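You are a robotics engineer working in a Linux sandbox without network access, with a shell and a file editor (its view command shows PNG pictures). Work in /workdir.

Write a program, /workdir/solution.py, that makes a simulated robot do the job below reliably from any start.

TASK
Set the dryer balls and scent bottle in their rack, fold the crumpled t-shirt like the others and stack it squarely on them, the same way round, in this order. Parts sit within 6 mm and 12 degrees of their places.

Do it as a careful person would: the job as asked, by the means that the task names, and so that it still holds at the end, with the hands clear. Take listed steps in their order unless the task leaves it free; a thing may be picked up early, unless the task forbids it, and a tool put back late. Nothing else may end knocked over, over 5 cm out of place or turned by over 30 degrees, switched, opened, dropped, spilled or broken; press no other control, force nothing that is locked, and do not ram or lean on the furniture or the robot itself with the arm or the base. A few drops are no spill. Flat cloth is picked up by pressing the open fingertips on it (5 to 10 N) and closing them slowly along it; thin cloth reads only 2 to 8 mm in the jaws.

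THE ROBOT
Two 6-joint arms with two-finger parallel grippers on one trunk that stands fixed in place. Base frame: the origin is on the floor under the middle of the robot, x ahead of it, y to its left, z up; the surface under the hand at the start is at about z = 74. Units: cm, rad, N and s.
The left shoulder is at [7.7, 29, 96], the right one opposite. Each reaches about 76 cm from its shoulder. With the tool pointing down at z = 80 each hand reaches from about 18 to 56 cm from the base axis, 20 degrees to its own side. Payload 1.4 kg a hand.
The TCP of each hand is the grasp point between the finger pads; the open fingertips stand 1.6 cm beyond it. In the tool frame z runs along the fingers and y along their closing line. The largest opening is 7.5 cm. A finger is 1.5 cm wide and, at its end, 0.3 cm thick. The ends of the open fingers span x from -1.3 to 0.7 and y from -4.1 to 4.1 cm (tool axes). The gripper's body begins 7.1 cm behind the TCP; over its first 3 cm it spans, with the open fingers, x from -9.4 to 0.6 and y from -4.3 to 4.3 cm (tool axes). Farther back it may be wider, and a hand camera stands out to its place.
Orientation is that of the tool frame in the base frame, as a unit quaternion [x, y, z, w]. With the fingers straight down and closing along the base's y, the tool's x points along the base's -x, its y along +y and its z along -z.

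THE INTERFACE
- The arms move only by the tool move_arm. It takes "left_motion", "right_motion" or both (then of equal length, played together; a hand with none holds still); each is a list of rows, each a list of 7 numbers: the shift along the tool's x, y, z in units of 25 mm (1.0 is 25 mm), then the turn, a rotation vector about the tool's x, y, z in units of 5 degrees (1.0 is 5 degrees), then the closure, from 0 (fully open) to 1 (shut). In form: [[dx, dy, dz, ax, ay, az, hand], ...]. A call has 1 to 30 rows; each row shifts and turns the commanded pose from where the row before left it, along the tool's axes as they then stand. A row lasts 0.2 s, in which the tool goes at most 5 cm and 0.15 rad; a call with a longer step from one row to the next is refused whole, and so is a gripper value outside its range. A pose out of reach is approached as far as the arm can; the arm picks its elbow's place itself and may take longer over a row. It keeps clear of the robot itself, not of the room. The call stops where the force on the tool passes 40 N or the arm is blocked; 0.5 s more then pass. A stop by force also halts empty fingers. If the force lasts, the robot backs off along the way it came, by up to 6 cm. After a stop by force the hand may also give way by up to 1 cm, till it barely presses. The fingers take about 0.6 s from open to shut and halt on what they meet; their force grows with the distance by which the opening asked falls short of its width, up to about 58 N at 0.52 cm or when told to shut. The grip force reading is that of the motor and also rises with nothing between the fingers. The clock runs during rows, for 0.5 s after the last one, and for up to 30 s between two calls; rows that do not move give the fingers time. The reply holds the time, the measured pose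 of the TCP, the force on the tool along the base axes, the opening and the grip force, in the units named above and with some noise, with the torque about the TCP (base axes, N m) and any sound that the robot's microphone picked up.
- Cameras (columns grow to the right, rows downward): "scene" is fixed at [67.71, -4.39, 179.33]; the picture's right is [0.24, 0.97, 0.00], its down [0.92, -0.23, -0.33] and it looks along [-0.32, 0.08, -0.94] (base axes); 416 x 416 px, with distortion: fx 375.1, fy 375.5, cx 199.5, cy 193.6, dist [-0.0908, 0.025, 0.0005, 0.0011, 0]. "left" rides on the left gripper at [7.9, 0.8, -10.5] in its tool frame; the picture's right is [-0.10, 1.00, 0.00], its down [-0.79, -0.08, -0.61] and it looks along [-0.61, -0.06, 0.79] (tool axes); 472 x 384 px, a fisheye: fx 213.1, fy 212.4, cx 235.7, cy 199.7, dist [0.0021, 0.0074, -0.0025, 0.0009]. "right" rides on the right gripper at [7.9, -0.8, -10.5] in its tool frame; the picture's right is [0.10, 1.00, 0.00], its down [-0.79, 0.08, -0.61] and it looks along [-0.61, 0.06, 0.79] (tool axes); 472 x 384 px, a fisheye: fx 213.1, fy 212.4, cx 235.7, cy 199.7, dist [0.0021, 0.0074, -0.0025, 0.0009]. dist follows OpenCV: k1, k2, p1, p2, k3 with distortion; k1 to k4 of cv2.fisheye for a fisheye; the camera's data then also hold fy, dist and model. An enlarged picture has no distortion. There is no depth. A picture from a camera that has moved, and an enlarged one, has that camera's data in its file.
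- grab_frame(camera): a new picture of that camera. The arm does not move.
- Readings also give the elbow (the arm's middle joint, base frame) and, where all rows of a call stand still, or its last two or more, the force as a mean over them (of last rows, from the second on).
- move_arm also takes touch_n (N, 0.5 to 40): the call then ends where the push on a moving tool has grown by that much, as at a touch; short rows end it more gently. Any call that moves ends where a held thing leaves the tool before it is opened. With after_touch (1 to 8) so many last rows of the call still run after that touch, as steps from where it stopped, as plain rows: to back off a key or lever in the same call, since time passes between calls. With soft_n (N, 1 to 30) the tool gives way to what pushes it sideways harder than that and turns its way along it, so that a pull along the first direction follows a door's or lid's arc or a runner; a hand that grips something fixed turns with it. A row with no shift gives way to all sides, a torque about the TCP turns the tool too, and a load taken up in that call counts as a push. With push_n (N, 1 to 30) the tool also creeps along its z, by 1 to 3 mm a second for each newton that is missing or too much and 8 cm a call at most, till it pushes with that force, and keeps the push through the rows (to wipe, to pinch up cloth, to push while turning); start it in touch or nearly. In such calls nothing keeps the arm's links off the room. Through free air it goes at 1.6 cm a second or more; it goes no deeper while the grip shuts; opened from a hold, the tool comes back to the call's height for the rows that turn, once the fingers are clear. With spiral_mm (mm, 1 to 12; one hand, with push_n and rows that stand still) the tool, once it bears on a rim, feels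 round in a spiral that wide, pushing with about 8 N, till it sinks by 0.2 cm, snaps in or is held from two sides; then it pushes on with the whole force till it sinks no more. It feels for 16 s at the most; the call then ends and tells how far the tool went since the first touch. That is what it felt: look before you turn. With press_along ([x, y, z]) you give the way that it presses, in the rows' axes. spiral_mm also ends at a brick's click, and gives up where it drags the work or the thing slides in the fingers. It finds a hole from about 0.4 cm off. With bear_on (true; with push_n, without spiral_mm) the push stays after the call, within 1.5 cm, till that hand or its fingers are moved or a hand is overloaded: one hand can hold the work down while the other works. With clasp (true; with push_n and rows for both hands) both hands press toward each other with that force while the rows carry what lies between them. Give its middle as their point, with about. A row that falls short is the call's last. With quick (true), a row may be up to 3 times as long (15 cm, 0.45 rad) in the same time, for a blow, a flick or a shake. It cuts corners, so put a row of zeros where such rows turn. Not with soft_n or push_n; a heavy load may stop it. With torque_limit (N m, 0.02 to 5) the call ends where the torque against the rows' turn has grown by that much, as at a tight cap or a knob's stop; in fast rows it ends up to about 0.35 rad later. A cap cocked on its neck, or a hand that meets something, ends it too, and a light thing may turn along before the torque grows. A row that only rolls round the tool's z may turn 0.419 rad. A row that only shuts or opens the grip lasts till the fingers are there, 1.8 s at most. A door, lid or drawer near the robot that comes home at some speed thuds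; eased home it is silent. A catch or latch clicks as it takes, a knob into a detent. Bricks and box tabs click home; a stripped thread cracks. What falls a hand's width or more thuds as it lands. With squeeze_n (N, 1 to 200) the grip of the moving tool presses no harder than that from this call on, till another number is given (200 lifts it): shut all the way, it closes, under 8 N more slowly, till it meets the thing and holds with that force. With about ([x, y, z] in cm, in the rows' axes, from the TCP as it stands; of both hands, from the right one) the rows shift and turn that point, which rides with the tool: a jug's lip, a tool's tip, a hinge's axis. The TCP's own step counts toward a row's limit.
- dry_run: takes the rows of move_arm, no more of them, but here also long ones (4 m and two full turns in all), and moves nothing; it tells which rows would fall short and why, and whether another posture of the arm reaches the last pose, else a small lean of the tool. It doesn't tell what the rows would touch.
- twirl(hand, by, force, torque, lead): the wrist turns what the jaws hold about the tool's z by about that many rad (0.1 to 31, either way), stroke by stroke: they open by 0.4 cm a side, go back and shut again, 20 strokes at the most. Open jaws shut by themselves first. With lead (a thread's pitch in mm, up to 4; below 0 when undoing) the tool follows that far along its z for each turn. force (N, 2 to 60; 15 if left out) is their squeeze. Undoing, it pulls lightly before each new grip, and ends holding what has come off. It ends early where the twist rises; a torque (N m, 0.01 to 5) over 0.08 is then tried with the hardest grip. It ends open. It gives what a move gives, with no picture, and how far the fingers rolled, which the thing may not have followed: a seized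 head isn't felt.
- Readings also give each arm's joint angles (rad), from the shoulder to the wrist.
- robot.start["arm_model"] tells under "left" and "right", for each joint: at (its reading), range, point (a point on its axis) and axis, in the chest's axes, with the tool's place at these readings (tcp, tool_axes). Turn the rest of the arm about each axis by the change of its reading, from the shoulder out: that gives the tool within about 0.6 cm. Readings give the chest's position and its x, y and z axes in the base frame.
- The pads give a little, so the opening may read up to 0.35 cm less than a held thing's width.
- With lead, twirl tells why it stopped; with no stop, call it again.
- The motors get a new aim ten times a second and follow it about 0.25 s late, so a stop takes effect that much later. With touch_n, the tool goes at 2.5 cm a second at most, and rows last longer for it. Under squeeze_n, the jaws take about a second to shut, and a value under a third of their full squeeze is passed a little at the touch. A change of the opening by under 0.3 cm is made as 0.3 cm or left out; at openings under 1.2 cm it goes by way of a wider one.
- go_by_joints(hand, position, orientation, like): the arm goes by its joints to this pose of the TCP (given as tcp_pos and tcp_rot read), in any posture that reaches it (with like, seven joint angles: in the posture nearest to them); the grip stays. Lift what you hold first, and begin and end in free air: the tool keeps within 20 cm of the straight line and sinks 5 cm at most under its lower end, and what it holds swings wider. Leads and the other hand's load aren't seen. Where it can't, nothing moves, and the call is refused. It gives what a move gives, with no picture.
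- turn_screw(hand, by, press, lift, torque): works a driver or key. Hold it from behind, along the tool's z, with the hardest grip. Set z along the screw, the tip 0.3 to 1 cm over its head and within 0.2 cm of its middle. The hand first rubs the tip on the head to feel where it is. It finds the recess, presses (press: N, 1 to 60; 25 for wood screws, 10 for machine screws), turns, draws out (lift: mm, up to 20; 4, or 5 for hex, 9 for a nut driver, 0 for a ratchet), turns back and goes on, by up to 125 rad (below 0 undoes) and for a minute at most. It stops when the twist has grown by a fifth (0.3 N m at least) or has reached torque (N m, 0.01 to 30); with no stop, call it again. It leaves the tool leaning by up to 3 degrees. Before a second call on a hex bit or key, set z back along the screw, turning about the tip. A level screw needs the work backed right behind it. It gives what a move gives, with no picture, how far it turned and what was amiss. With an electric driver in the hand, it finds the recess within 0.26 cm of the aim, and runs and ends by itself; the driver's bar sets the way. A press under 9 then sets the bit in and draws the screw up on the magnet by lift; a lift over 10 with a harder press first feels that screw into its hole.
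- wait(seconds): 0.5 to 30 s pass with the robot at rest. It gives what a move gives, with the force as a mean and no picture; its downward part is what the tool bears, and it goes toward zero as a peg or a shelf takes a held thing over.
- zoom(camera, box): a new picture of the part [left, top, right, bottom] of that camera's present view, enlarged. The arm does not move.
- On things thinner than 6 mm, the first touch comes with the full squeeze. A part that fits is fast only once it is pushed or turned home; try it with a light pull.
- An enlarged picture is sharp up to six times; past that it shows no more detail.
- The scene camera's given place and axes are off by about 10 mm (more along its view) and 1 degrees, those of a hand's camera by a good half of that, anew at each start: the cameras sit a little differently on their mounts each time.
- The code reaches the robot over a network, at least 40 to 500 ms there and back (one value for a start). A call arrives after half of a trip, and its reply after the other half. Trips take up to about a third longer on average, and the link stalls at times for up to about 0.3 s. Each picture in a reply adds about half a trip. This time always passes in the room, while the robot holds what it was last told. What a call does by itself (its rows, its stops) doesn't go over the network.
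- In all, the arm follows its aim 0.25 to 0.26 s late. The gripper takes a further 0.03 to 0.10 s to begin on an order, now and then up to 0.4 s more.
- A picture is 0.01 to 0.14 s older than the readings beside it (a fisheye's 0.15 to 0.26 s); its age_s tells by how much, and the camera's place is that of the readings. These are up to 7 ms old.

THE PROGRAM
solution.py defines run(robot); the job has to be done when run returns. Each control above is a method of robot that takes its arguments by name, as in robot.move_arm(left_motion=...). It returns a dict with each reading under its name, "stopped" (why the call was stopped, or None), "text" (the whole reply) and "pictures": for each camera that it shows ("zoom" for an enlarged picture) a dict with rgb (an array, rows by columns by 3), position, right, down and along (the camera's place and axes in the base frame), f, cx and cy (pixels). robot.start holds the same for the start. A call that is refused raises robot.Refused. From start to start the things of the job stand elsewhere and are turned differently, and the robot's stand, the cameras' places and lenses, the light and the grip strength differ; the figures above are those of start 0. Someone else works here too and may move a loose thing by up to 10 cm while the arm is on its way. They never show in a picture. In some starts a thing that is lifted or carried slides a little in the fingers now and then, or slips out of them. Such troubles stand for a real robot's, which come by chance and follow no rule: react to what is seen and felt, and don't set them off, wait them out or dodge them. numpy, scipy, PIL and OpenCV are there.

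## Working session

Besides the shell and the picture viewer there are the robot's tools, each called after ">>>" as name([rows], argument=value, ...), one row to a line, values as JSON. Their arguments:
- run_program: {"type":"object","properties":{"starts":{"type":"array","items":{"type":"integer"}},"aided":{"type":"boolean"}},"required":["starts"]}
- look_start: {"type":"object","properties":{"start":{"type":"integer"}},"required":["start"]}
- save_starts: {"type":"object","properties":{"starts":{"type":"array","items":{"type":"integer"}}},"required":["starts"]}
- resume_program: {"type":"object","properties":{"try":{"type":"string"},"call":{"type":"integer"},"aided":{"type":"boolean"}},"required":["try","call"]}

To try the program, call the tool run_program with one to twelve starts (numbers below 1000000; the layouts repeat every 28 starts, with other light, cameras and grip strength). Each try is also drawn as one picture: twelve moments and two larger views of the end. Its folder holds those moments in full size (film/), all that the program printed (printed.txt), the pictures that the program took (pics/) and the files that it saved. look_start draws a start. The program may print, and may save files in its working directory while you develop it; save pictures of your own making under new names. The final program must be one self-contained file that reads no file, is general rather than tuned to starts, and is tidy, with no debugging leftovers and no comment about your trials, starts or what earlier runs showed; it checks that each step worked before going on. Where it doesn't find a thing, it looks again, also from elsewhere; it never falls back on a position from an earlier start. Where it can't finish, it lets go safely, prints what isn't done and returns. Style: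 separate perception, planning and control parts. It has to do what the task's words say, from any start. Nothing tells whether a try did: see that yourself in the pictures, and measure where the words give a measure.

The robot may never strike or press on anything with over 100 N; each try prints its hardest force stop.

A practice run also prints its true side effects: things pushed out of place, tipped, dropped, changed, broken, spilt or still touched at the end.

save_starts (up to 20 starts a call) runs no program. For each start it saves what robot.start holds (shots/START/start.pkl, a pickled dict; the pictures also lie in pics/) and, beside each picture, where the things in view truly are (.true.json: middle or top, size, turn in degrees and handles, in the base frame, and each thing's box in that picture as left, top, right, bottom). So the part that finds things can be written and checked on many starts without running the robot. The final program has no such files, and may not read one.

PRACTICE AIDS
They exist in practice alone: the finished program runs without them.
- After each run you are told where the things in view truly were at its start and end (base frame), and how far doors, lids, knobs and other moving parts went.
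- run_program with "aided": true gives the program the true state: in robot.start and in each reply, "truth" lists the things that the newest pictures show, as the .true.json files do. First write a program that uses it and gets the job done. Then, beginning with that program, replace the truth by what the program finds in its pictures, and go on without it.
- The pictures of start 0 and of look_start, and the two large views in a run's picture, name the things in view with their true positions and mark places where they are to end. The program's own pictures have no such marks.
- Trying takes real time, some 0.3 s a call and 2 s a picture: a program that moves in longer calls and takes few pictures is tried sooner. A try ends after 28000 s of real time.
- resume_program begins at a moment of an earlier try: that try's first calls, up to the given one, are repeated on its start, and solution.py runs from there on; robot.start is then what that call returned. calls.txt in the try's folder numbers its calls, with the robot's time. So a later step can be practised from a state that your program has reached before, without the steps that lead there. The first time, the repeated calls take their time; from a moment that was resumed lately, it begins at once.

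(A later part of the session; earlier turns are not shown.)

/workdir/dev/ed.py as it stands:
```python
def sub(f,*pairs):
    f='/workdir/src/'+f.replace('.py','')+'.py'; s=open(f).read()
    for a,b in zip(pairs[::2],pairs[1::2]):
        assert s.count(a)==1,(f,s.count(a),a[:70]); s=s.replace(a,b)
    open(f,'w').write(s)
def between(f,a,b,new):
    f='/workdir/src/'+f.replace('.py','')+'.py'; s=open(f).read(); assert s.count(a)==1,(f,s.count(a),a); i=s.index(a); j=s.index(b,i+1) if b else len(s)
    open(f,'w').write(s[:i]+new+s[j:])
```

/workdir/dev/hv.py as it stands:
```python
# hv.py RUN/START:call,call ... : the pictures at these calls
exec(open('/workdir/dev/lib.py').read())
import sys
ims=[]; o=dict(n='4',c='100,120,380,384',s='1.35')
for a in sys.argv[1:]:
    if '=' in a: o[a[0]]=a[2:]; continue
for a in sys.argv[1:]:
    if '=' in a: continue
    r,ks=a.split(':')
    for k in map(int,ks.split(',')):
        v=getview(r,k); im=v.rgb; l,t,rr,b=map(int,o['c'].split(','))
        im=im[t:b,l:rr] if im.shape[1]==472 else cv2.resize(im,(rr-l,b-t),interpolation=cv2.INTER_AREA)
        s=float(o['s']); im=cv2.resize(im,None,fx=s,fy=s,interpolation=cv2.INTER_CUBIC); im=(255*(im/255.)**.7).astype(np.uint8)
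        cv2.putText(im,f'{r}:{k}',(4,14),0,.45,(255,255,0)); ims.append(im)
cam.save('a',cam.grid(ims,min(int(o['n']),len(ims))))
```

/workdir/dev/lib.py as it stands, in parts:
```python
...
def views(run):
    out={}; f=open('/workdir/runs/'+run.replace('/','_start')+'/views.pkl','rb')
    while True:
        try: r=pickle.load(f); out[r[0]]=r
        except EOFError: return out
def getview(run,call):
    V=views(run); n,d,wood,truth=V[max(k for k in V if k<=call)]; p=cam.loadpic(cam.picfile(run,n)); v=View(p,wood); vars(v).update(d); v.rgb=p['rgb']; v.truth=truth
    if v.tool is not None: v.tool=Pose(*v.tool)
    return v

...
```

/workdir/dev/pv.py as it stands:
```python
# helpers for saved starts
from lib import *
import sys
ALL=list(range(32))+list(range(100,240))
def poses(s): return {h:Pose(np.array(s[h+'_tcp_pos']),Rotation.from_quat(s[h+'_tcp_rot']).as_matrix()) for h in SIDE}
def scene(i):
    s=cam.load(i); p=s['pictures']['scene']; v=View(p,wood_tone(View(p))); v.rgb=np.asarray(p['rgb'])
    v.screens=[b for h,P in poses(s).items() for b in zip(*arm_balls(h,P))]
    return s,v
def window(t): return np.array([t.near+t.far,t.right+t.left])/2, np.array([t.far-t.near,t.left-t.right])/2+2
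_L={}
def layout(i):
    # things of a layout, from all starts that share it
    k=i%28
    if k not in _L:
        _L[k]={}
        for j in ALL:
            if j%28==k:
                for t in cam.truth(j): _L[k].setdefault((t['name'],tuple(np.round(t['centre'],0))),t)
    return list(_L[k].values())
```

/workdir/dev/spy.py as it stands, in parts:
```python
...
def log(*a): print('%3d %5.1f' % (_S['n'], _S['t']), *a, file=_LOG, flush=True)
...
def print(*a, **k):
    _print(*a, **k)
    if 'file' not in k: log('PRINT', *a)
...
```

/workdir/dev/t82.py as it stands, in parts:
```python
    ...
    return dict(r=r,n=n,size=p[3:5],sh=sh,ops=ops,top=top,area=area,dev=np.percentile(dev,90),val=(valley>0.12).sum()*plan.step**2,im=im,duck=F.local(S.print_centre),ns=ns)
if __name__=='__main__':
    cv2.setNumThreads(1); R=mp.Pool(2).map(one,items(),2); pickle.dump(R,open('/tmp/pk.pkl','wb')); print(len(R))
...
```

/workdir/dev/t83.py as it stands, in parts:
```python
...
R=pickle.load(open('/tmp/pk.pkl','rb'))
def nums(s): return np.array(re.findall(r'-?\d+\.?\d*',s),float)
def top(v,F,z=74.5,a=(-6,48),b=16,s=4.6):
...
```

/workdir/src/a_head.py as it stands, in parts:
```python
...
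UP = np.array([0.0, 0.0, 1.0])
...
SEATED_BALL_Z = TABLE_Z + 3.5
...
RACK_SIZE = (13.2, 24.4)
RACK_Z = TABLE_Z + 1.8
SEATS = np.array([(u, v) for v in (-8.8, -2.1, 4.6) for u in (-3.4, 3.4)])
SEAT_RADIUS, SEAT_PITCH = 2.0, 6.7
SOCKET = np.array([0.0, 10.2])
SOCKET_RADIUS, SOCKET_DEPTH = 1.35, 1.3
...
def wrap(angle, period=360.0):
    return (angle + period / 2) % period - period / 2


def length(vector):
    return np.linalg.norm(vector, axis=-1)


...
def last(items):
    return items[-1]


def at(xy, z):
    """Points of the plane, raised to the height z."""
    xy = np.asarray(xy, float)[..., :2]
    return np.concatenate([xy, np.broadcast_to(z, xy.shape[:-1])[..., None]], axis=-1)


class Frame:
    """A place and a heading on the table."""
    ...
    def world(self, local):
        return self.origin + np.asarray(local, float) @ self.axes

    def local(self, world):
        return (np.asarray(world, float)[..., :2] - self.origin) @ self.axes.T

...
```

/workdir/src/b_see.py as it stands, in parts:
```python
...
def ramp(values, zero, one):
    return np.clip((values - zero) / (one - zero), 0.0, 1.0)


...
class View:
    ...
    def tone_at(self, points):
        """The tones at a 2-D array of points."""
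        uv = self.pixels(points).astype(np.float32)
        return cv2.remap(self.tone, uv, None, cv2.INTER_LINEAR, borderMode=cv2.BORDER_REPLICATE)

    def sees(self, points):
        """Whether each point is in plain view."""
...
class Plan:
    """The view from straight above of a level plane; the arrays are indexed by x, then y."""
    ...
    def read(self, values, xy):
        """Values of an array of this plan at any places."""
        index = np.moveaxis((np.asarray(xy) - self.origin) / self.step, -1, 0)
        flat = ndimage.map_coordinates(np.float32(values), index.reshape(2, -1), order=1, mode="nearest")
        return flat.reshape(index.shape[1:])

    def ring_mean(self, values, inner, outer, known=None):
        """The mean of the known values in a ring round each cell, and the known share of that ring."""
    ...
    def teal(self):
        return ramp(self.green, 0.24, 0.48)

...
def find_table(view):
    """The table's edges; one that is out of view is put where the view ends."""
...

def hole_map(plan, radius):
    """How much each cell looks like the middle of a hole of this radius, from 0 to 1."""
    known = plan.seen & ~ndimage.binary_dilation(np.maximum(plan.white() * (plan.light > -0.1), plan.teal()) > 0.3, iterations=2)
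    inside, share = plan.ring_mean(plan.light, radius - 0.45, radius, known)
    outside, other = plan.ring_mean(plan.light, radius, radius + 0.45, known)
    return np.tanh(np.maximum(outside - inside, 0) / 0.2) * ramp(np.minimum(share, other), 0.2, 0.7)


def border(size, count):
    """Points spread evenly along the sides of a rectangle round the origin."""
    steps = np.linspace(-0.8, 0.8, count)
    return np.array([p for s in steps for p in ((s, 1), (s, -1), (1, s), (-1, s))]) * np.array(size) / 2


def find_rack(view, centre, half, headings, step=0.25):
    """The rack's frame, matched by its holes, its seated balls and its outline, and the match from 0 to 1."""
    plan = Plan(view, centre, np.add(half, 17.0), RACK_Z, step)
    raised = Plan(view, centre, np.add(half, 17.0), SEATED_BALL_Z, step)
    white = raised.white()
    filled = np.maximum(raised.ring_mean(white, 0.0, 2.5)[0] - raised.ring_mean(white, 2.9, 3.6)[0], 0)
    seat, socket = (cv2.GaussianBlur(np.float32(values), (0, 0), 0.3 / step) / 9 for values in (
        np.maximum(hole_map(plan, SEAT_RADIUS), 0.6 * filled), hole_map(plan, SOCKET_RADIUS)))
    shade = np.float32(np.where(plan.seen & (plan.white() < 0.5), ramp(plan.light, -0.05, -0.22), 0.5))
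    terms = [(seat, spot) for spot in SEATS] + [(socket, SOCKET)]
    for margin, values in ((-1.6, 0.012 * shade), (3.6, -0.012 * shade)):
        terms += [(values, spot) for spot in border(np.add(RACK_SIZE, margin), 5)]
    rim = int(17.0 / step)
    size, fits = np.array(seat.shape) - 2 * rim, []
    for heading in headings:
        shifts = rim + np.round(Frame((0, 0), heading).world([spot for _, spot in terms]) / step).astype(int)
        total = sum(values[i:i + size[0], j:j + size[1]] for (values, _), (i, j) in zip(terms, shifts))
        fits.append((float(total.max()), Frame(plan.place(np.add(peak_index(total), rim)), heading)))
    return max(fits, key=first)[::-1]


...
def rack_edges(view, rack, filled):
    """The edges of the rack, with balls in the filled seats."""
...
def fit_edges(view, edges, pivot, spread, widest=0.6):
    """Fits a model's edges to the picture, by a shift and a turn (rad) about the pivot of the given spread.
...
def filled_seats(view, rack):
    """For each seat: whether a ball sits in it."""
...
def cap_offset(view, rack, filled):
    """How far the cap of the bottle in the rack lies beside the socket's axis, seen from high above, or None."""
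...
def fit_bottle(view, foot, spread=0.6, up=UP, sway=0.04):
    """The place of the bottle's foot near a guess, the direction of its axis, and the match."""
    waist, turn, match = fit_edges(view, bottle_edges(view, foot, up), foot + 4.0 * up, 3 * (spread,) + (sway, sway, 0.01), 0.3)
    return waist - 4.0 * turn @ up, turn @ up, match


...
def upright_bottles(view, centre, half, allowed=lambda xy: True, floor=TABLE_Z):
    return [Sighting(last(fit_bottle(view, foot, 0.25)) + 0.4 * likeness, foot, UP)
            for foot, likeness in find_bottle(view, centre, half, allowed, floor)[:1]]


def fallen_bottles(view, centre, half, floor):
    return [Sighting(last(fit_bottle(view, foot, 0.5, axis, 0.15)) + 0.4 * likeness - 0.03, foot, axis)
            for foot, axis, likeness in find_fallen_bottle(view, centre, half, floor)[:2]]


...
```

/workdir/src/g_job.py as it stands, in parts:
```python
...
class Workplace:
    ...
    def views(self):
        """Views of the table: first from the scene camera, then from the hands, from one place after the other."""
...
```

```bash
cd /workdir/dev; python hv.py 071/120:4,5,6,8 071/204:4,6,63,64 071/116:4,8,21,134 c=0,0,384,384 s=0.9; cut -c1-230 /workdir/runs/071_start164/log.txt | sed -n 1,75p
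```

```text
  6   4.9 rack [34.4 32.4] 290.0 0.6074391603469849
  6   4.9    rack twins ['0.72', '0.49', '0.42', '0.65', '0.43', '0.41']
  8   9.4 rack close [34.3 37.1 75.1] 0.80 scene [33.4 34.3 73.4] true-seen [-0.  -0.2 -0.2]
 19  13.3 bottle candidates [(1.14, [27.0, -21.0], np.float64(1.0)), (0.48, [20.0, -28.0], np.float64(1.0)), (0.46, [34.0, 17.0], np.float64(1.0))]
 19  13.3 survey [ 14.   73.8 -57.8  51. ] balls 6 [0 0 0 0 0 0] [ 27.  -21.2  74. ]
 21  22.9 bottle right [ 27.  -21.2  74. ] tilt 0 score 1.4 seen [ 1.4  0.2 -0.2] 0.86 true-seen [ 0.2 -1.1  3.4]
 35  46.1 bottle left [30.  4. 74.] tilt 0 score 1.6 seen [ 1.  -2.3 -0.5] 0.91 true-seen [-0.6  1.   3.7]
 43  57.8    socket tilt 14 14 score 1.3 foot [-0.5 -0.   3.6]
 45  58.5    way [-2.   0.2 -5.9] slid [-0.2 -0.  -0.1] up [-0.3 -0.   1. ] 0.99 0.98 TRUE middle-socket [ 0.3 -0.4  5.7] tilt 14
 47  60.5    way [-0.6 -0.1 -2.3] slid [-0.2 -0.  -0.1] up [-0.3 -0.   1. ] 0.99 0.99 TRUE middle-socket [-0.8 -0.2  2.2] tilt 12
 52  65.8    down [ 1.1  0.3 -0. ] [0.5, 0.1, 4.3]
 54  68.1    swept 2 [ 0.6  0.1 -0.9] [4.8, 1.0, 0.3]
 55  68.1    way [-0.8 -0.2  0.2] slid [-0.4 -0.  -0.1] up [-0.4 -0.1  0.9] 0.95 0.97 TRUE middle-socket [-0.8 -0.2 -1.1] tilt 14
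 55  68.1    right True slack 1.0
 60  73.6    rack match 0.57
 60  73.6    socket: top [-0.5  0.6  4.9] [-0.1  0.1  1. ] 0.92 0.94 TRUE middle-socket [-0.3 -0.1 -1.3] tilt 0
 63  77.0    cap offset [-0.4  1.1] 0.82 0.71 TRUE middle-socket [-0.3 -0.1 -1.3] tilt 0
 72  87.9    rack match 0.59
 72  87.9    way [-0.7 -0.3  0.1] slid [-0.1 -0.2 -0.1] up [-0.3 -0.1  1. ] 0.95 0.95 TRUE middle-socket [-0.3 -0.  -1.3] tilt 1
 72  87.9    right True slack 0.2
 77  93.7    socket: top [1.3 0.5 6. ] [0.2 0.1 1. ] 0.78 0.94 TRUE middle-socket [ 0.4  0.1 -1.1] tilt 16
 80  97.3    cap offset [1.1 1.5] 0.73 0.67 TRUE middle-socket [ 0.4  0.1 -1.1] tilt 16
 90 108.6    rack match 0.57
 90 108.6    way [-0.4 -0.2  0.3] slid [-0.1 -0.1 -0. ] up [0.1 0.  1. ] 0.92 0.96 TRUE middle-socket [ 0.4  0.2 -1.1] tilt 16
 93 111.5    way [ 0.4  0.2 -4.5] slid [ 0.1 -0.1 -0.2] up [0.3 0.1 0.9] 0.96 0.97 TRUE middle-socket [-0.2  0.1  4.3] tilt 18
 95 113.4    way [-1.1 -0.3 -2.1] slid [-0.  -0.1 -0.1] up [-0.1  0.   1. ] 0.96 0.97 TRUE middle-socket [0.  0.2 2.3] tilt 5
100 118.8    down [ 1.   0.2 -0.3] [-1.1, -0.8, 5.1]
107 127.0    swept 6 [-0.4 -0.1 -0.8] [4.9, 0.7, 1.2]
108 127.0    way [-1.3 -0.2  0.3] slid [-0.7 -0.1  0.3] up [-0.3 -0.   0.9] 0.92 0.93 TRUE middle-socket [-0.9 -0.2 -0.7] tilt 15
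111 130.3    way [ 1.3  0.4 -4. ] slid [ 0.1 -0.  -0.3] up [-0.1 -0.   1. ] 0.97 0.97 TRUE middle-socket [-2.  -0.5  4. ] tilt 5
113 132.1    way [-1.7 -0.5 -3.5] slid [ 0.  -0.  -0.1] up [-0.3 -0.   1. ] 0.96 0.96 TRUE middle-socket [0.2 0.2 3.4] tilt 15
117 136.6    down [ 0.5  0.2 -0.5] [-0.5, 0.1, 2.4]
124 144.8    swept 6 [-0.7 -0.2 -0.5] [4.2, 0.5, 4.3]
125 144.8    way [-1.1 -0.  -0.2] slid [-0.7 -0.2  0.2] up [-0.5 -0.1  0.9] 0.91 0.94 TRUE middle-socket [-1.4 -0.2 -0.7] tilt 24
128 148.0    way [ 1.5  0.4 -3.9] slid [ 0.  -0.  -0.1] up [-0.3 -0.   1. ] 0.96 0.96 TRUE middle-socket [-2.8 -0.6  3.7] tilt 13
130 149.9    way [-0.9 -0.1 -3.1] slid [ 0.  -0.1 -0.2] up [-0.2 -0.   1. ] 0.94 0.97 TRUE middle-socket [-0.5  0.1  3. ] tilt 14
135 155.1    down [ 1.1  0.  -0.1] [-4.4, -1.1, 9.0]
142 163.3    swept 6 [-0.5 -0.3 -0.3] [2.7, 0.9, 3.9]
143 163.3    way [-0.6 -0.1 -0.1] slid [-0.4 -0.1  0.1] up [-0.4 -0.   0.9] 0.93 0.96 TRUE middle-socket [-1.3 -0.3 -0.5] tilt 22
146 166.6    way [ 1.3  0.4 -4. ] slid [-0.  -0.  -0.1] up [-0.2 -0.   1. ] 0.96 0.97 TRUE middle-socket [-2.7 -0.6  3.9] tilt 13
148 168.6    way [-0.7 -0.2 -3.1] slid [-0.  -0.  -0.1] up [-0.3 -0.   1. ] 0.96 0.97 TRUE middle-socket [-0.7 -0.   3. ] tilt 13
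153 173.8    down [ 0.7  0.5 -0. ] [-2.1, -1.4, 5.1]
160 182.2    swept 6 [-0.9 -0.  -0.3] [4.3, -0.6, 2.4]
161 182.2    way [-0.6 -0.2 -0.1] slid [-0.4 -0.   0.1] up [-0.4 -0.   0.9] 0.95 0.95 TRUE middle-socket [-1.4 -0.4 -0.5] tilt 23
163 185.4 PRINT Racking a bottle: the bottle does not go into its socket.
171 199.3    rack jumped [34.3 37.1] [30.1 36.4] 3.0
171 199.3    rack twins ['0.87', '0.48', '0.51', '0.50']
180 199.3 bottle candidates [(1.1, [27.0, 7.0], np.float64(0.0)), (0.77, [28.0, 7.0], np.float64(1.0)), (0.74, [28.0, 7.0], np.float64(1.0))]
180 199.3 survey [ 14.   73.8 -57.8  51. ] balls 6 [0 0 0 0 0 0] [27.2  6.9 75.2]
182 208.9 fallen left [27.2  6.9 75.2] [ 0.8 -0.6  0. ] tilt 0 score 0.0 seen [ 1.8 -1.8  1.3] [ 0.7 -0.6 -0.3] 0.75 true-seen [-0.2  0.8 -0.3]
185 211.6    again [-0.2  0.4 -0. ] 0.78
188 214.2    again [ 0.1 -0.3  0.1] 0.79
206 230.5 bottle candidates [(0.95, [28.0, 4.0], np.float64(0.0)), (0.62, [28.0, 9.0], np.float64(0.0)), (0.5, [20.0, -28.0], np.float64(1.0))]
206 230.5 survey [ 14.   73.8 -57.8  51. ] balls 6 [0 0 0 0 0 0] [27.8  3.9 75.2]
208 240.3 fallen left [27.8  3.9 75.2] [0.5 0.9 0. ] tilt 44 score 0.7 seen [-1.2 -1.1 -0.8] [0.7 0.7 0.2] 0.78 true-seen [0.6 1.  0.2]
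210 242.2    again [-0.3 -0.2  0.2] 0.64
214 245.5    again [-1.5  1.8 -0.2] 0.63
232 263.3 bottle candidates [(1.11, [42.0, 20.0], np.float64(1.0)), (0.97, [42.0, 19.0], np.float64(0.0)), (0.58, [34.0, 16.0], np.float64(0.0))]
232 263.3 survey [ 14.   73.8 -57.8  51. ] balls 6 [0 0 0 0 0 0] [41.8 20.4 74. ]
234 272.2 bottle left [41.8 20.4 74. ] tilt 0 score 1.6 seen [ 0.6 -0.3  0. ] 0.90 true-seen [-0.4 -0.1  3.2]
240 281.5    socket tilt 14 14 score 1.3 foot [-0.4  0.   4. ]
242 282.3    way [-1.6 -0.3 -5.3] slid [-0.1 -0.  -0.1] up [-0.2 -0.1  1. ] 0.99 0.99 TRUE middle-socket [0.5 0.1 5.1] tilt 14
244 284.1    way [-0.6 -0.1 -2.5] slid [-0.1 -0.1 -0.1] up [-0.3 -0.1  1. ] 0.97 0.98 TRUE middle-socket [-0.4  0.   2.3] tilt 14
249 289.4    down [1.2 0.4 0.2] [-0.3, -0.6, 4.3]
254 295.3    swept 5 [ 0.  -0.2 -0.9] [5.8, 1.8, 1.5]
255 295.3    way [-0.6 -0.   0.8] slid [-0.5 -0.1 -0.1] up [-0.4 -0.1  0.9] 0.97 0.98 TRUE middle-socket [-0.9 -0.3 -1.1] tilt 18
255 295.3    right True slack 2.1
260 300.8    socket: top [0.1 0.  5.1] [-0.  0.  1.] 0.93 0.95 TRUE middle-socket [-0.1 -0.1 -1.3] tilt 0
263 304.2    cap offset [-0.2  1.2] 0.75 0.68 TRUE middle-socket [-0.1 -0.1 -1.3] tilt 0
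274 316.4    way [-1.  -0.   1.6] slid [-0.1 -0.1 -0. ] up [-0.1  0.   1. ] 0.99 0.99 TRUE middle-socket [-0.1 -0.1 -1.3] tilt 0
274 316.4    right True slack 0.2
279 321.6    socket: top [ 0.2 -0.1  5.3] [-0.1 -0.   1. ] 0.96 0.99 TRUE middle-socket [-0.1 -0.1 -1.3] tilt 0
282 325.0    cap offset [-0.2  1.2] 0.80 0.71 TRUE middle-socket [-0.1 -0.1 -1.3] tilt 0
294 337.6    way [-1.  -0.2  1.5] slid [ 0.1 -0.2 -0. ] up [-0. -0.  1.] 0.99 0.99 TRUE middle-socket [-0.3  0.  -1.2] tilt 2
297 340.3    way [ 0.   0.4 -4.7] slid [ 0.5 -0.2 -0.1] up [0. 0. 1.] 0.96 0.99 TRUE middle-socket [-0.9 -0.3  5. ] tilt 3
```

View /workdir/view/a.png

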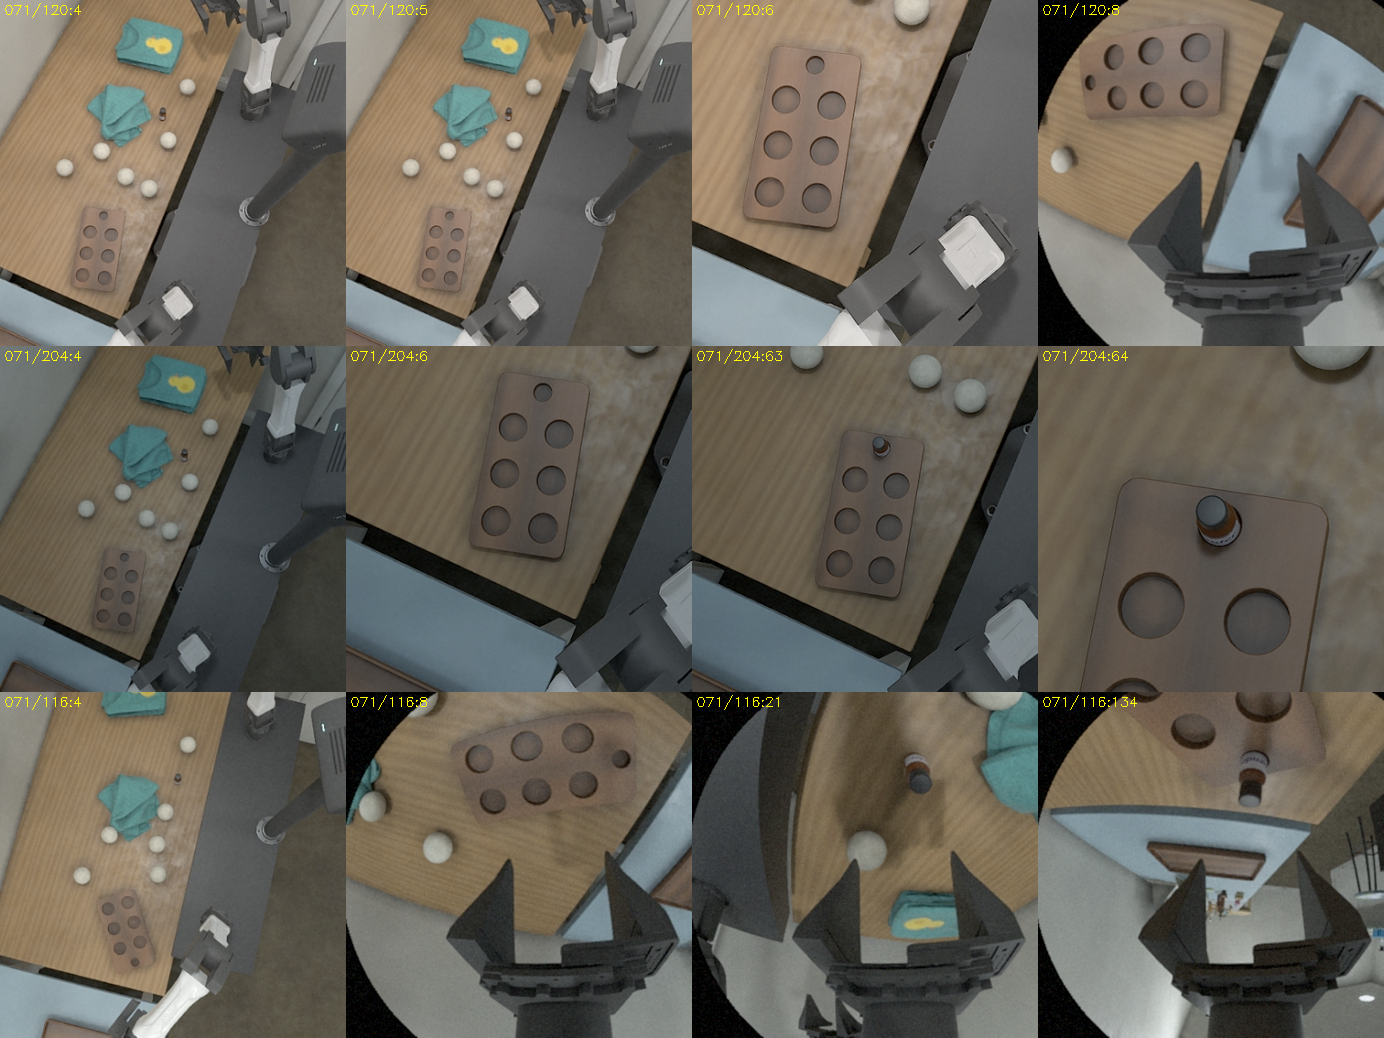

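```bash
cd /workdir/dev; cat > t84.py <<'EOF'
from pv import *
import multiprocessing as mp,os
def cases():
    out=[('s',i) for i in ALL]; seen={}
    for d in sorted(glob.glob('/workdir/runs/0[5-9]*_start*'))[::-1]:
        if os.path.exists(d+'/views.pkl') and int(d.split('/')[-1][:3])>=55: seen.setdefault(d.split('start')[1],d.split('/')[-1].replace('_start','/'))
    return out+[('r',r) for r in seen.values()]
def load(c):
    if c[0]=='s':
        s,v=scene(c[1]); T=[t for t in layout(c[1]) if 'rack' in t['name']][0]
    else:
        V=views(c[1]); v=getview(c[1],min(V)); T=[t for t in v.truth if 'rack' in t['name']][0]
    return v,Frame(T['centre'],T['yaw'])
def tones_of(c):
    v,F=load(c)
    pts=F.world([(0,y) for y in (-10,-5.5,-2,1.2,5,7.5)]+[(x,y) for x in (-5.5,5.5) for y in (-5.5,1.2,8,10.5)])
    if not v.sees(at(F.world(border(RACK_SIZE,3)),RACK_Z)).all(): return None
    t=find_table(v); G,m=find_rack(v,F.origin,4.0,F.heading+np.arange(-4,5,2.),0.3); 
    A,ma=find_rack(v,*window(t),range(0,360,3),0.3)
    pts=G.world(F.local(pts)); tone=v.tone_at(at(pts,RACK_Z)[None])[0]
    return c,np.median(tone,0),m,ma,length(A.origin-G.origin),A.origin,t,min(G.world(border(np.array(RACK_SIZE)*1.0,5))[:,0])-t.near,t.left-max(G.world(border(RACK_SIZE,5))[:,1]),F.origin
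if __name__=='__main__':
    cv2.setNumThreads(1); t0=time.time(); R=[r for r in mp.Pool(2).map(tones_of,cases(),4) if r]; print(len(R),time.time()-t0)
    pickle.dump([r[0] for r in R],open('/tmp/rackcases.pkl','wb'))
    print(np.percentile([r[1] for r in R],(0,2,10,50,90,98,100),axis=0)); print('match',np.percentile([r[2] for r in R],(0,2,10,50)))
    print('edge gaps',np.percentile([r[7:9] for r in R],(0,2,10,50),axis=0),'origin',np.percentile([r[9] for r in R],(0,100),axis=0))
    for r in R:
        if r[4]>3: print(*r[:7])
EOF
python t84.py
```

```text
167 40.01280975341797
[[-0.51 -0.22 -0.09]
 [-0.46 -0.17 -0.07]
 [-0.34 -0.14 -0.05]
 [-0.25 -0.06 -0.03]
 [-0.18 -0.02  0.  ]
 [-0.12  0.04  0.02]
 [-0.02  0.1   0.04]]
match [0.28 0.34 0.5  0.64]
edge gaps [[-6.81 -3.48]
 [ 0.31  2.2 ]
 [ 3.58  3.2 ]
 [12.05  7.46]] origin [[31.6  1. ]
 [61.  43.3]]
('s', 164) [-0.11 -0.22  0.04] 0.36046287417411804 0.4345117211341858 7.495415265347208 [32.67 25.28] Table(near=16.25, far=72.5, right=-62.5, left=45.25)
('r', '071/204') [-0.19 -0.21  0.02] 0.3365485966205597 0.39012396335601807 14.086540561827091 [27.67 37.3 ] Table(near=19.0, far=77.75, right=-68.75, left=40.75)
('r', '071/164') [-0.02 -0.14  0.02] 0.33081820607185364 0.3978981077671051 4.019950248448356 [33.3 29. ] Table(near=14.5, far=72.5, right=-62.25, left=45.25)
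('r', '071/120') [-0.11 -0.17  0.02] 0.28001803159713745 0.407243549823761 14.410065926289162 [33.2 41.3] Table(near=24.75, far=84.25, right=-67.25, left=44.25)
```

```bash
cd /workdir/dev; cat > t85.py <<'EOF'
from t84 import *
import lib
def hole_A(plan, radius):
    known = plan.seen & ~ndimage.binary_dilation(np.maximum(plan.white() * (plan.light > -0.1), plan.teal()) > 0.3, iterations=2)
    dark = ndimage.binary_dilation(ndimage.binary_opening(plan.light < -0.9, iterations=2), iterations=2)
    known &= ~dark
    inside, share = plan.ring_mean(plan.light, radius - 0.45, radius, known)
    outside, other = plan.ring_mean(plan.light, radius, radius + 0.45, known)
    return np.tanh(np.maximum(outside - inside, 0) / 0.2) * ramp(np.minimum(share, other), 0.2, 0.7)
def hole_B(plan, radius):
    # thin dark lines and steps, saturated, on the rim, in all sectors
    known = plan.seen & ~ndimage.binary_dilation(np.maximum(plan.white() * (plan.light > -0.1), plan.teal()) > 0.3, iterations=2)
    L=cv2.GaussianBlur(plan.light,(0,0),0.5); n=int(1.2/plan.step)*2+1
    line=np.tanh((ndimage.grey_closing(L,size=(n,n))-L)/0.15)
    rim,share=plan.ring_mean(line,radius-0.55,radius+0.05,known)
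    out,other=plan.ring_mean(line,radius+0.3,radius+0.8,known)
    return np.clip(1.6*(rim-out),0,1)*ramp(np.minimum(share, other), 0.2, 0.7)
def hole_C(plan,radius): return (hole_A(plan,radius)+hole_B(plan,radius))/2
def hole_D(plan,radius): return np.maximum(hole_A(plan,radius),hole_B(plan,radius))
H0=hole_map
def maps(view, centre, half, headings, step, hm):
    plan = Plan(view, centre, np.add(half, 17.0), RACK_Z, step)
    raised = Plan(view, centre, np.add(half, 17.0), SEATED_BALL_Z, step)
    white = raised.white()
    filled = np.maximum(raised.ring_mean(white, 0.0, 2.5)[0] - raised.ring_mean(white, 2.9, 3.6)[0], 0)
    seat, socket = (cv2.GaussianBlur(np.float32(values), (0, 0), 0.3 / step) / 9 for values in (
        np.maximum(hm(plan, SEAT_RADIUS), 0.6 * filled), hm(plan, SOCKET_RADIUS)))
    shade = np.float32(np.where(plan.seen & (plan.white() < 0.5)&((plan.light>-0.9)|(hm is H0)), ramp(plan.light, -0.05, -0.22), 0.5))
    terms = [(seat, spot) for spot in SEATS] + [(socket, SOCKET)]
    for margin, values in ((-1.6, 0.012 * shade), (3.6, -0.012 * shade)):
        terms += [(values, spot) for spot in border(np.add(RACK_SIZE, margin), 5)]
    rim = int(17.0 / step)
    size, best = np.array(seat.shape) - 2 * rim, 0
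    for heading in headings:
        shifts = rim + np.round(Frame((0, 0), heading).world([spot for _, spot in terms]) / step).astype(int)
        best=np.maximum(best,sum(values[i:i + size[0], j:j + size[1]] for (values, _), (i, j) in zip(terms, shifts)))
    return best,plan.xy[rim:rim+size[0],rim:rim+size[1]]
def one(c):
    v,F=load(c); t=find_table(v); out=[]
    for hm in (H0,hole_A,hole_B,hole_C,hole_D):
        b,xy=maps(v,*window(t),range(0,360,4),0.3,hm); d=length(xy-F.origin)
        out.append((b[d<6].max(),b[d>11].max()))
    return out
if __name__=='__main__':
    cv2.setNumThreads(1); C=pickle.load(open('/tmp/rackcases.pkl','rb')); R=np.array(mp.Pool(2).map(one,C,4))
    M=R[...,0]-R[...,1]; print(np.percentile(M,(0,1,2,5,10,50),axis=0)); print(np.percentile(R[...,0],(0,1,2,5,10,50),axis=0))
    for k in np.argsort(M[:,0])[:7]: print(C[k],M[k])
    for k in np.argsort(M[:,3])[:5]: print(C[k],M[k])
EOF
time python t85.py
```

```text
[[-0.08 -0.05 -0.1  -0.08 -0.1 ]
 [-0.06 -0.    0.02  0.04  0.02]
 [-0.02  0.06  0.09  0.09  0.09]
 [ 0.09  0.11  0.2   0.18  0.21]
 [ 0.19  0.17  0.23  0.21  0.22]
 [ 0.29  0.29  0.31  0.3   0.32]]
[[0.3  0.22 0.27 0.21 0.27]
 [0.34 0.24 0.34 0.3  0.34]
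 [0.36 0.27 0.35 0.32 0.36]
 [0.43 0.34 0.46 0.4  0.47]
 [0.49 0.43 0.5  0.48 0.53]
 [0.63 0.57 0.6  0.59 0.65]]
('r', '071/120') [-0.08  0.07  0.06  0.07  0.06]
('s', 164) [-0.07 -0.05 -0.1  -0.08 -0.1 ]
('r', '071/204') [-0.05  0.12  0.12  0.12  0.12]
('r', '071/164') [-0.04 -0.03 -0.05 -0.03 -0.06]
('s', 102) [0.03 0.07 0.1  0.09 0.09]
('s', 11) [0.05 0.15 0.21 0.18 0.2 ]
('r', '062/11') [0.06 0.18 0.24 0.21 0.23]
('s', 164) [-0.07 -0.05 -0.1  -0.08 -0.1 ]
('r', '071/164') [-0.04 -0.03 -0.05 -0.03 -0.06]
('r', '071/120') [-0.08  0.07  0.06  0.07  0.06]
('s', 102) [0.03 0.07 0.1  0.09 0.09]
('s', 216) [0.09 0.01 0.09 0.09 0.09]
real	2m33.895s
user	4m42.474s
sys	0m19.388s
```

```bash
cd /workdir; cat > /tmp/e3.py <<'EOF'
import sys; sys.path.insert(0,'/workdir/dev')
from ed import *
between('b_see','def hole_map(plan, radius):','def border(size, count):','''def hole_map(plan, radius):
    """How much each cell looks like the middle of a hole of this radius, from 0 to 1, told by the hole's dark rim."""
    covered = np.maximum(plan.white() * (plan.light > -0.1), plan.teal()) > 0.3
    known = plan.seen & ~ndimage.binary_dilation(covered, iterations=2)
    light, width = cv2.GaussianBlur(plan.light, (0, 0), 0.5), int(1.2 / plan.step) * 2 + 1
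    lines = np.tanh((ndimage.grey_closing(light, size=(width, width)) - light) / 0.15)
    rim, share = plan.ring_mean(lines, radius - 0.55, radius + 0.05, known)
    outside, other = plan.ring_mean(lines, radius + 0.3, radius + 0.8, known)
    return np.clip(1.6 * (rim - outside), 0.0, 1.0) * ramp(np.minimum(share, other), 0.2, 0.7)


''')
sub('b_see','''    shade = np.float32(np.where(plan.seen & (plan.white() < 0.5), ramp(plan.light, -0.05, -0.22), 0.5))
''','''    telling = plan.seen & (plan.white() < 0.5) & (plan.light > -0.9)
    shade = np.float32(np.where(telling, ramp(plan.light, -0.05, -0.22), 0.5))
''')
EOF
python /tmp/e3.py; grep -n "def hole_map" -A14 src/b_see.py | head -20; cd dev; cat > t86.py <<'EOF'
# old and new find_rack on all zooms of the rack and first hand views
from pv import *
import multiprocessing as mp,os
OLD={}
for f in ('a_head','b_see'): exec(open(f'/tmp/src063pre/{f}.py').read(),OLD)
def one(r):
    V=views(r); ks=sorted(V); L=open('/workdir/runs/'+r.replace('/','_start')+'/log.txt').read().splitlines(); out=[]
    kh=[k for k in ks if V[k][1]['fisheye']][0]
    caps=[int(l.split()[0])-1 for l in L if 'cap offset' in l]
    for kind,k in [('z0',[k for k in ks if k<kh][-1]),('hand',kh)]+[('first',k) for k in caps[:1]]+[('last',k) for k in caps[-1:]]:
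        v=getview(r,k); T=[t for t in v.truth if 'rack' in t['name']]
        if not T: continue
        F=Frame(T[0]['centre'],T[0]['yaw']); half,hs=(13.,np.arange(-60,61,1.5)) if kind in('first','last') else (8.,range(0,360,2)) if kind=='z0' else (6.,np.arange(-8,9,2.))
        G,m=find_rack(v,F.origin,half,F.heading+np.array(hs)); O,mo=OLD['find_rack'](v,F.origin,half,F.heading+np.array(hs))
        em=last(fit_edges(v,rack_edges(v,G,filled_seats(v,G)),at(G.origin,RACK_Z),(0.8,0.8,2.0,0.01,0.01,0.03),0.3)) if kind!='hand' else 0
        out.append((r,kind,length(G.origin-F.origin),abs(wrap(G.heading-F.heading)),m,length(O.origin-F.origin),abs(wrap(O.heading-F.heading)),mo,length(O.origin-G.origin),em))
    return out
if __name__=='__main__':
    cv2.setNumThreads(1); seen={}
    for d in sorted(glob.glob('/workdir/runs/0[67]*_start*'))[::-1]:
        if os.path.exists(d+'/views.pkl'): seen.setdefault(d.split('start')[1],d.split('/')[-1].replace('_start','/'))
    R=sum(mp.Pool(2).map(one,list(seen.values()),2),[])
    for kind in ('z0','hand','first','last'):
        M=np.array([r[2:] for r in R if r[1]==kind]); print(kind,len(M)); print(np.percentile(M,(0,5,50,90,100),axis=0))
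    for r in R:
        if r[8]>1 or r[3]>5: print(r[:2],np.array(r[2:]))
EOF
time python t86.py
```

```text
253:def hole_map(plan, radius):
254-    """How much each cell looks like the middle of a hole of this radius, from 0 to 1, told by the hole's dark rim."""
255-    covered = np.maximum(plan.white() * (plan.light > -0.1), plan.teal()) > 0.3
256-    known = plan.seen & ~ndimage.binary_dilation(covered, iterations=2)
257-    light, width = cv2.GaussianBlur(plan.light, (0, 0), 0.5), int(1.2 / plan.step) * 2 + 1
258-    lines = np.tanh((ndimage.grey_closing(light, size=(width, width)) - light) / 0.15)
259-    rim, share = plan.ring_mean(lines, radius - 0.55, radius + 0.05, known)
260-    outside, other = plan.ring_mean(lines, radius + 0.3, radius + 0.8, known)
261-    return np.clip(1.6 * (rim - outside), 0.0, 1.0) * ramp(np.minimum(share, other), 0.2, 0.7)
262-
263-
264-def border(size, count):
265-    """Points spread evenly along the sides of a rectangle round the origin."""
266-    steps = np.linspace(-0.8, 0.8, count)
267-    return np.array([p for s in steps for p in ((s, 1), (s, -1), (1, s), (-1, s))]) * np.array(size) / 2
z0 50
[[ 0.25  0.    0.37  0.25  0.    0.33  0.    0.65]
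 [ 0.42  0.    0.47  0.35  0.    0.42  0.    0.74]
 [ 1.52  0.    0.65  1.63  0.    0.63  0.25  0.82]
 [ 2.74  2.    0.73  3.65  2.    0.71  0.35  0.88]
 [ 4.81  2.    0.77  6.73 92.    0.74  7.85  0.9 ]]
hand 50
[[0.   0.   0.23 0.   0.   0.3  0.   0.  ]
 [0.36 0.   0.3  0.3  0.   0.37 0.   0.  ]
 [0.85 2.   0.48 0.9  2.   0.51 0.25 0.  ]
 [1.6  6.   0.59 1.47 6.   0.62 0.35 0.  ]
 [3.72 8.   0.67 3.72 8.   0.7  0.56 0.  ]]
first 49
[[0.   0.   0.47 0.   0.   0.41 0.   0.52]
 [0.   0.   0.55 0.1  0.   0.49 0.   0.59]
 [0.56 0.   0.63 0.5  0.   0.66 0.25 0.77]
 [1.03 1.5  0.72 0.9  1.5  0.7  0.35 0.81]
 [2.12 4.5  0.75 2.12 4.5  0.72 0.5  0.85]]
last 49
[[0.   0.   0.38 0.   0.   0.4  0.   0.55]
 [0.   0.   0.39 0.1  0.   0.41 0.   0.58]
 [0.79 0.   0.45 0.79 0.   0.48 0.25 0.66]
 [1.59 1.5  0.62 1.59 1.5  0.63 0.35 0.76]
 [2.3  3.   0.75 2.3  3.   0.7  0.56 0.84]]
('071/36', 'z0') [2.26 2.   0.52 4.51 2.   0.42 6.73 0.74]
('071/204', 'z0') [2.15 0.   0.39 5.96 4.   0.36 6.43 0.73]
('071/120', 'z0') [ 4.81  0.    0.37  6.73 92.    0.33  7.85  0.75]
('071/116', 'hand') [1.25 6.   0.23 1.25 6.   0.3  0.   0.  ]
('063/39', 'hand') [3.36 8.   0.29 3.36 8.   0.39 0.   0.  ]
('063/32', 'hand') [1.6  6.   0.5  1.6  6.   0.51 0.   0.  ]
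('062/4', 'hand') [1.6  6.   0.4  1.25 6.   0.45 0.35 0.  ]
('062/11', 'hand') [3.72 8.   0.32 3.72 8.   0.38 0.   0.  ]
('061/16', 'hand') [1.25 8.   0.52 1.   8.   0.59 0.25 0.  ]
('061/15', 'hand') [0.75 6.   0.35 0.75 6.   0.4  0.   0.  ]
real	0m37.397s
user	1m7.625s
sys	0m3.819s
```

```bash
cd /workdir/dev; cat > t87.py <<'EOF'
from pv import *
import multiprocessing as mp,os
def nums(s): return np.array(re.findall(r'-?\d+\.?\d*',s),float)
def one(r):
    L=open('/workdir/runs/'+r.replace('/','_start')+'/log.txt').read().splitlines(); out=[]; V=views(r)
    for i,l in enumerate(L):
        if 'cap offset' not in l or 'TRUE' not in l: continue
        k=int(l.split()[0])
        if k not in V or k-1 not in V: continue
        close,far=getview(r,k),getview(r,k-1); T=[t for t in far.truth if 'rack' in t['name']]
        if not T: continue
        F=Frame(T[0]['centre'],T[0]['yaw']); G,_=find_rack(far,F.origin,5.,F.heading+np.arange(-6,7,1.5)); filled=filled_seats(far,G)
        hole=fit_edges(far, rack_edges(far, G, filled), at(G.world(SOCKET), RACK_Z),(0.8, 0.8, 0.3, 0.003, 0.003, 0.03), 0.3)[0]
        foot=hole-SOCKET_DEPTH*UP; socket=at(G.world(SOCKET),RACK_Z-SOCKET_DEPTH)
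        f1=fit_bottle(close,foot,0.15,UP,0.02); f2=fit_bottle(close,foot,0.2,UP,0.15); f3=fit_bottle(close,socket,0.4)
        tr=nums(l.split('middle-socket')[1]); off=cap_offset(far,G,filled)
        st=max(map(first,upright_bottles(close, socket, 2.5, floor=socket[2])),default=0.); ly=max(map(first,fallen_bottles(close, socket, 9.0, RACK_Z)),default=0.)
        ray=socket-far.position; sock=[x for x in L[max(0,i-3):i] if 'socket: top' in x]
        out.append(dict(r=r,k=k,tr=tr,off=off,st=st,ly=ly,m1=f1[2],m2=f2[2],up2=f2[1],top2=f2[0]+6.4*f2[1]-foot,m3=f3[2],slope=ray[:2]/-ray[2],hand=nums(sock[-1].split('top')[1].split('TRUE')[0]) if sock else None,filled=filled.sum()))
    return out
if __name__=='__main__':
    cv2.setNumThreads(1); runs=[d.split('/')[-1].replace('_start','/') for d in sorted(glob.glob('/workdir/runs/0[67]*_start*')) if os.path.exists(d+'/views.pkl')]
    R=sum(mp.Pool(2).map(one,runs,1),[]); pickle.dump(R,open('/tmp/caps.pkl','wb'))
    good=[r for r in R if r['tr'][3]<=3 and r['tr'][2]<-1.1 and length(r['tr'][:2])<0.6]; bad=[r for r in R if not any(r is g for g in good)]
    print(len(good),len(bad))
    for k in ('st','ly','m1','m2','m3'): print(k,np.percentile([r[k] for r in good],(0,2,5,10,50,90,100)))
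    print('off',np.percentile([9 if r['off'] is None else length(r['off']) for r in good],(50,80,90,95,100)))
    print('top2',np.percentile([length(r['top2'][:2]) for r in good],(50,80,90,95,100)))
    P=lambda r:print(r['r'],r['k'],r['tr'],'off',r['off'],'st %.2f ly %.2f m %.2f %.2f %.2f'%(r['st'],r['ly'],r['m1'],r['m2'],r['m3']),'top2',r['top2'][:2],'slope',r['slope'],'hand',None if r['hand'] is None else r['hand'][[0,1,2,6,7]])
    seen=set()
    for r in good:
        if (r['off'] is None or length(r['off'])>.65 or r['st']<.8 or r['m1']<.6) and (r['r'],r['filled']) not in seen: P(r); seen.add((r['r'],r['filled']))
    print()
    for r in bad: P(r)
EOF
time python t87.py
```

```text
164 4
st [0.   0.   0.77 0.81 0.97 1.13 1.19]
ly [0.36 0.48 0.5  0.54 0.7  1.01 1.22]
m1 [0.59 0.61 0.63 0.65 0.72 0.85 0.94]
m2 [0.64 0.68 0.69 0.7  0.77 0.93 0.94]
m3 [0.64 0.66 0.67 0.68 0.74 0.89 0.94]
off [0.32 0.42 0.5  0.53 1.22]
top2 [0.3  0.41 0.66 1.07 1.47]
062/6 325 [ 0.1  0.2 -1.3  0. ] off [ 0.  -0.2] st 0.77 ly 0.48 m 0.63 0.68 0.69 top2 [ 0.13 -0.12] slope [-0.18 -0.03] hand None
071/164 63 [-0.3 -0.1 -1.3  0. ] off [-0.4  1.1] st 0.84 ly 0.73 m 0.70 0.85 0.72 top2 [ 0.14 -1.17] slope [-0.18  1.03] hand [-0.5   0.6   4.9   0.92  0.94]
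071/164 763 [-0.2  0.  -1.3  0. ] off [-0.1  0.4] st 0.75 ly 0.62 m 0.62 0.84 0.76 top2 [ 0.22 -0.57] slope [-0.24  1.04] hand None
071/204 64 [-0.1  0.3 -1.3  0. ] off [ 0.3 -0.1] st 0.00 ly 0.43 m 0.69 0.73 0.78 top2 [ 0.16 -0.1 ] slope [ 0.16 -0.13] hand [ 0.1  -0.1   5.2   0.81  0.89]
071/204 323 [-0.1  0.3 -1.3  0. ] off [ 0.2 -0.1] st 0.00 ly 0.53 m 0.68 0.74 0.73 top2 [ 0.07 -0.05] slope [ 0.16 -0.13] hand None
071/36 218 [-0.1  0.3 -1.3  0. ] off [-0.2  0.1] st 0.76 ly 0.54 m 0.63 0.74 0.70 top2 [0.19 1.05] slope [-0.07  0.  ] hand None

060/11 417 [-2.4 -1.8  0.   0. ] off [-0.1  0.2] st 0.78 ly 0.55 m 0.54 0.67 0.78 top2 [-0.14 -0.21] slope [ 0.06 -0.07] hand [-0.7  -1.6   5.7   0.41  0.94]
060/20 94 [ 7.6  0.5 -1.8  0. ] off [-0.3 -0.3] st 0.85 ly 0.52 m 0.55 0.57 0.57 top2 [ 0.08 -0.2 ] slope [0.1  0.08] hand [-1.    1.4   6.    0.68  0.88]
071/116 80 [-0.3  0.3 -1.2 13. ] off [-0.9  0.9] st 0.93 ly 1.13 m 0.75 0.84 0.82 top2 [ 0.22 -0.33] slope [0.04 0.12] hand [-0.1  -0.    5.2   0.85  0.86]
071/164 80 [ 0.4  0.1 -1.1 16. ] off [1.1 1.4] st 0.72 ly 0.62 m 0.50 0.84 0.69 top2 [ 1.06 -0.78] slope [-0.18  1.03] hand [1.3  0.5  6.   0.78 0.94]
real	1m41.356s
user	3m7.161s
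sys	0m9.865s
```

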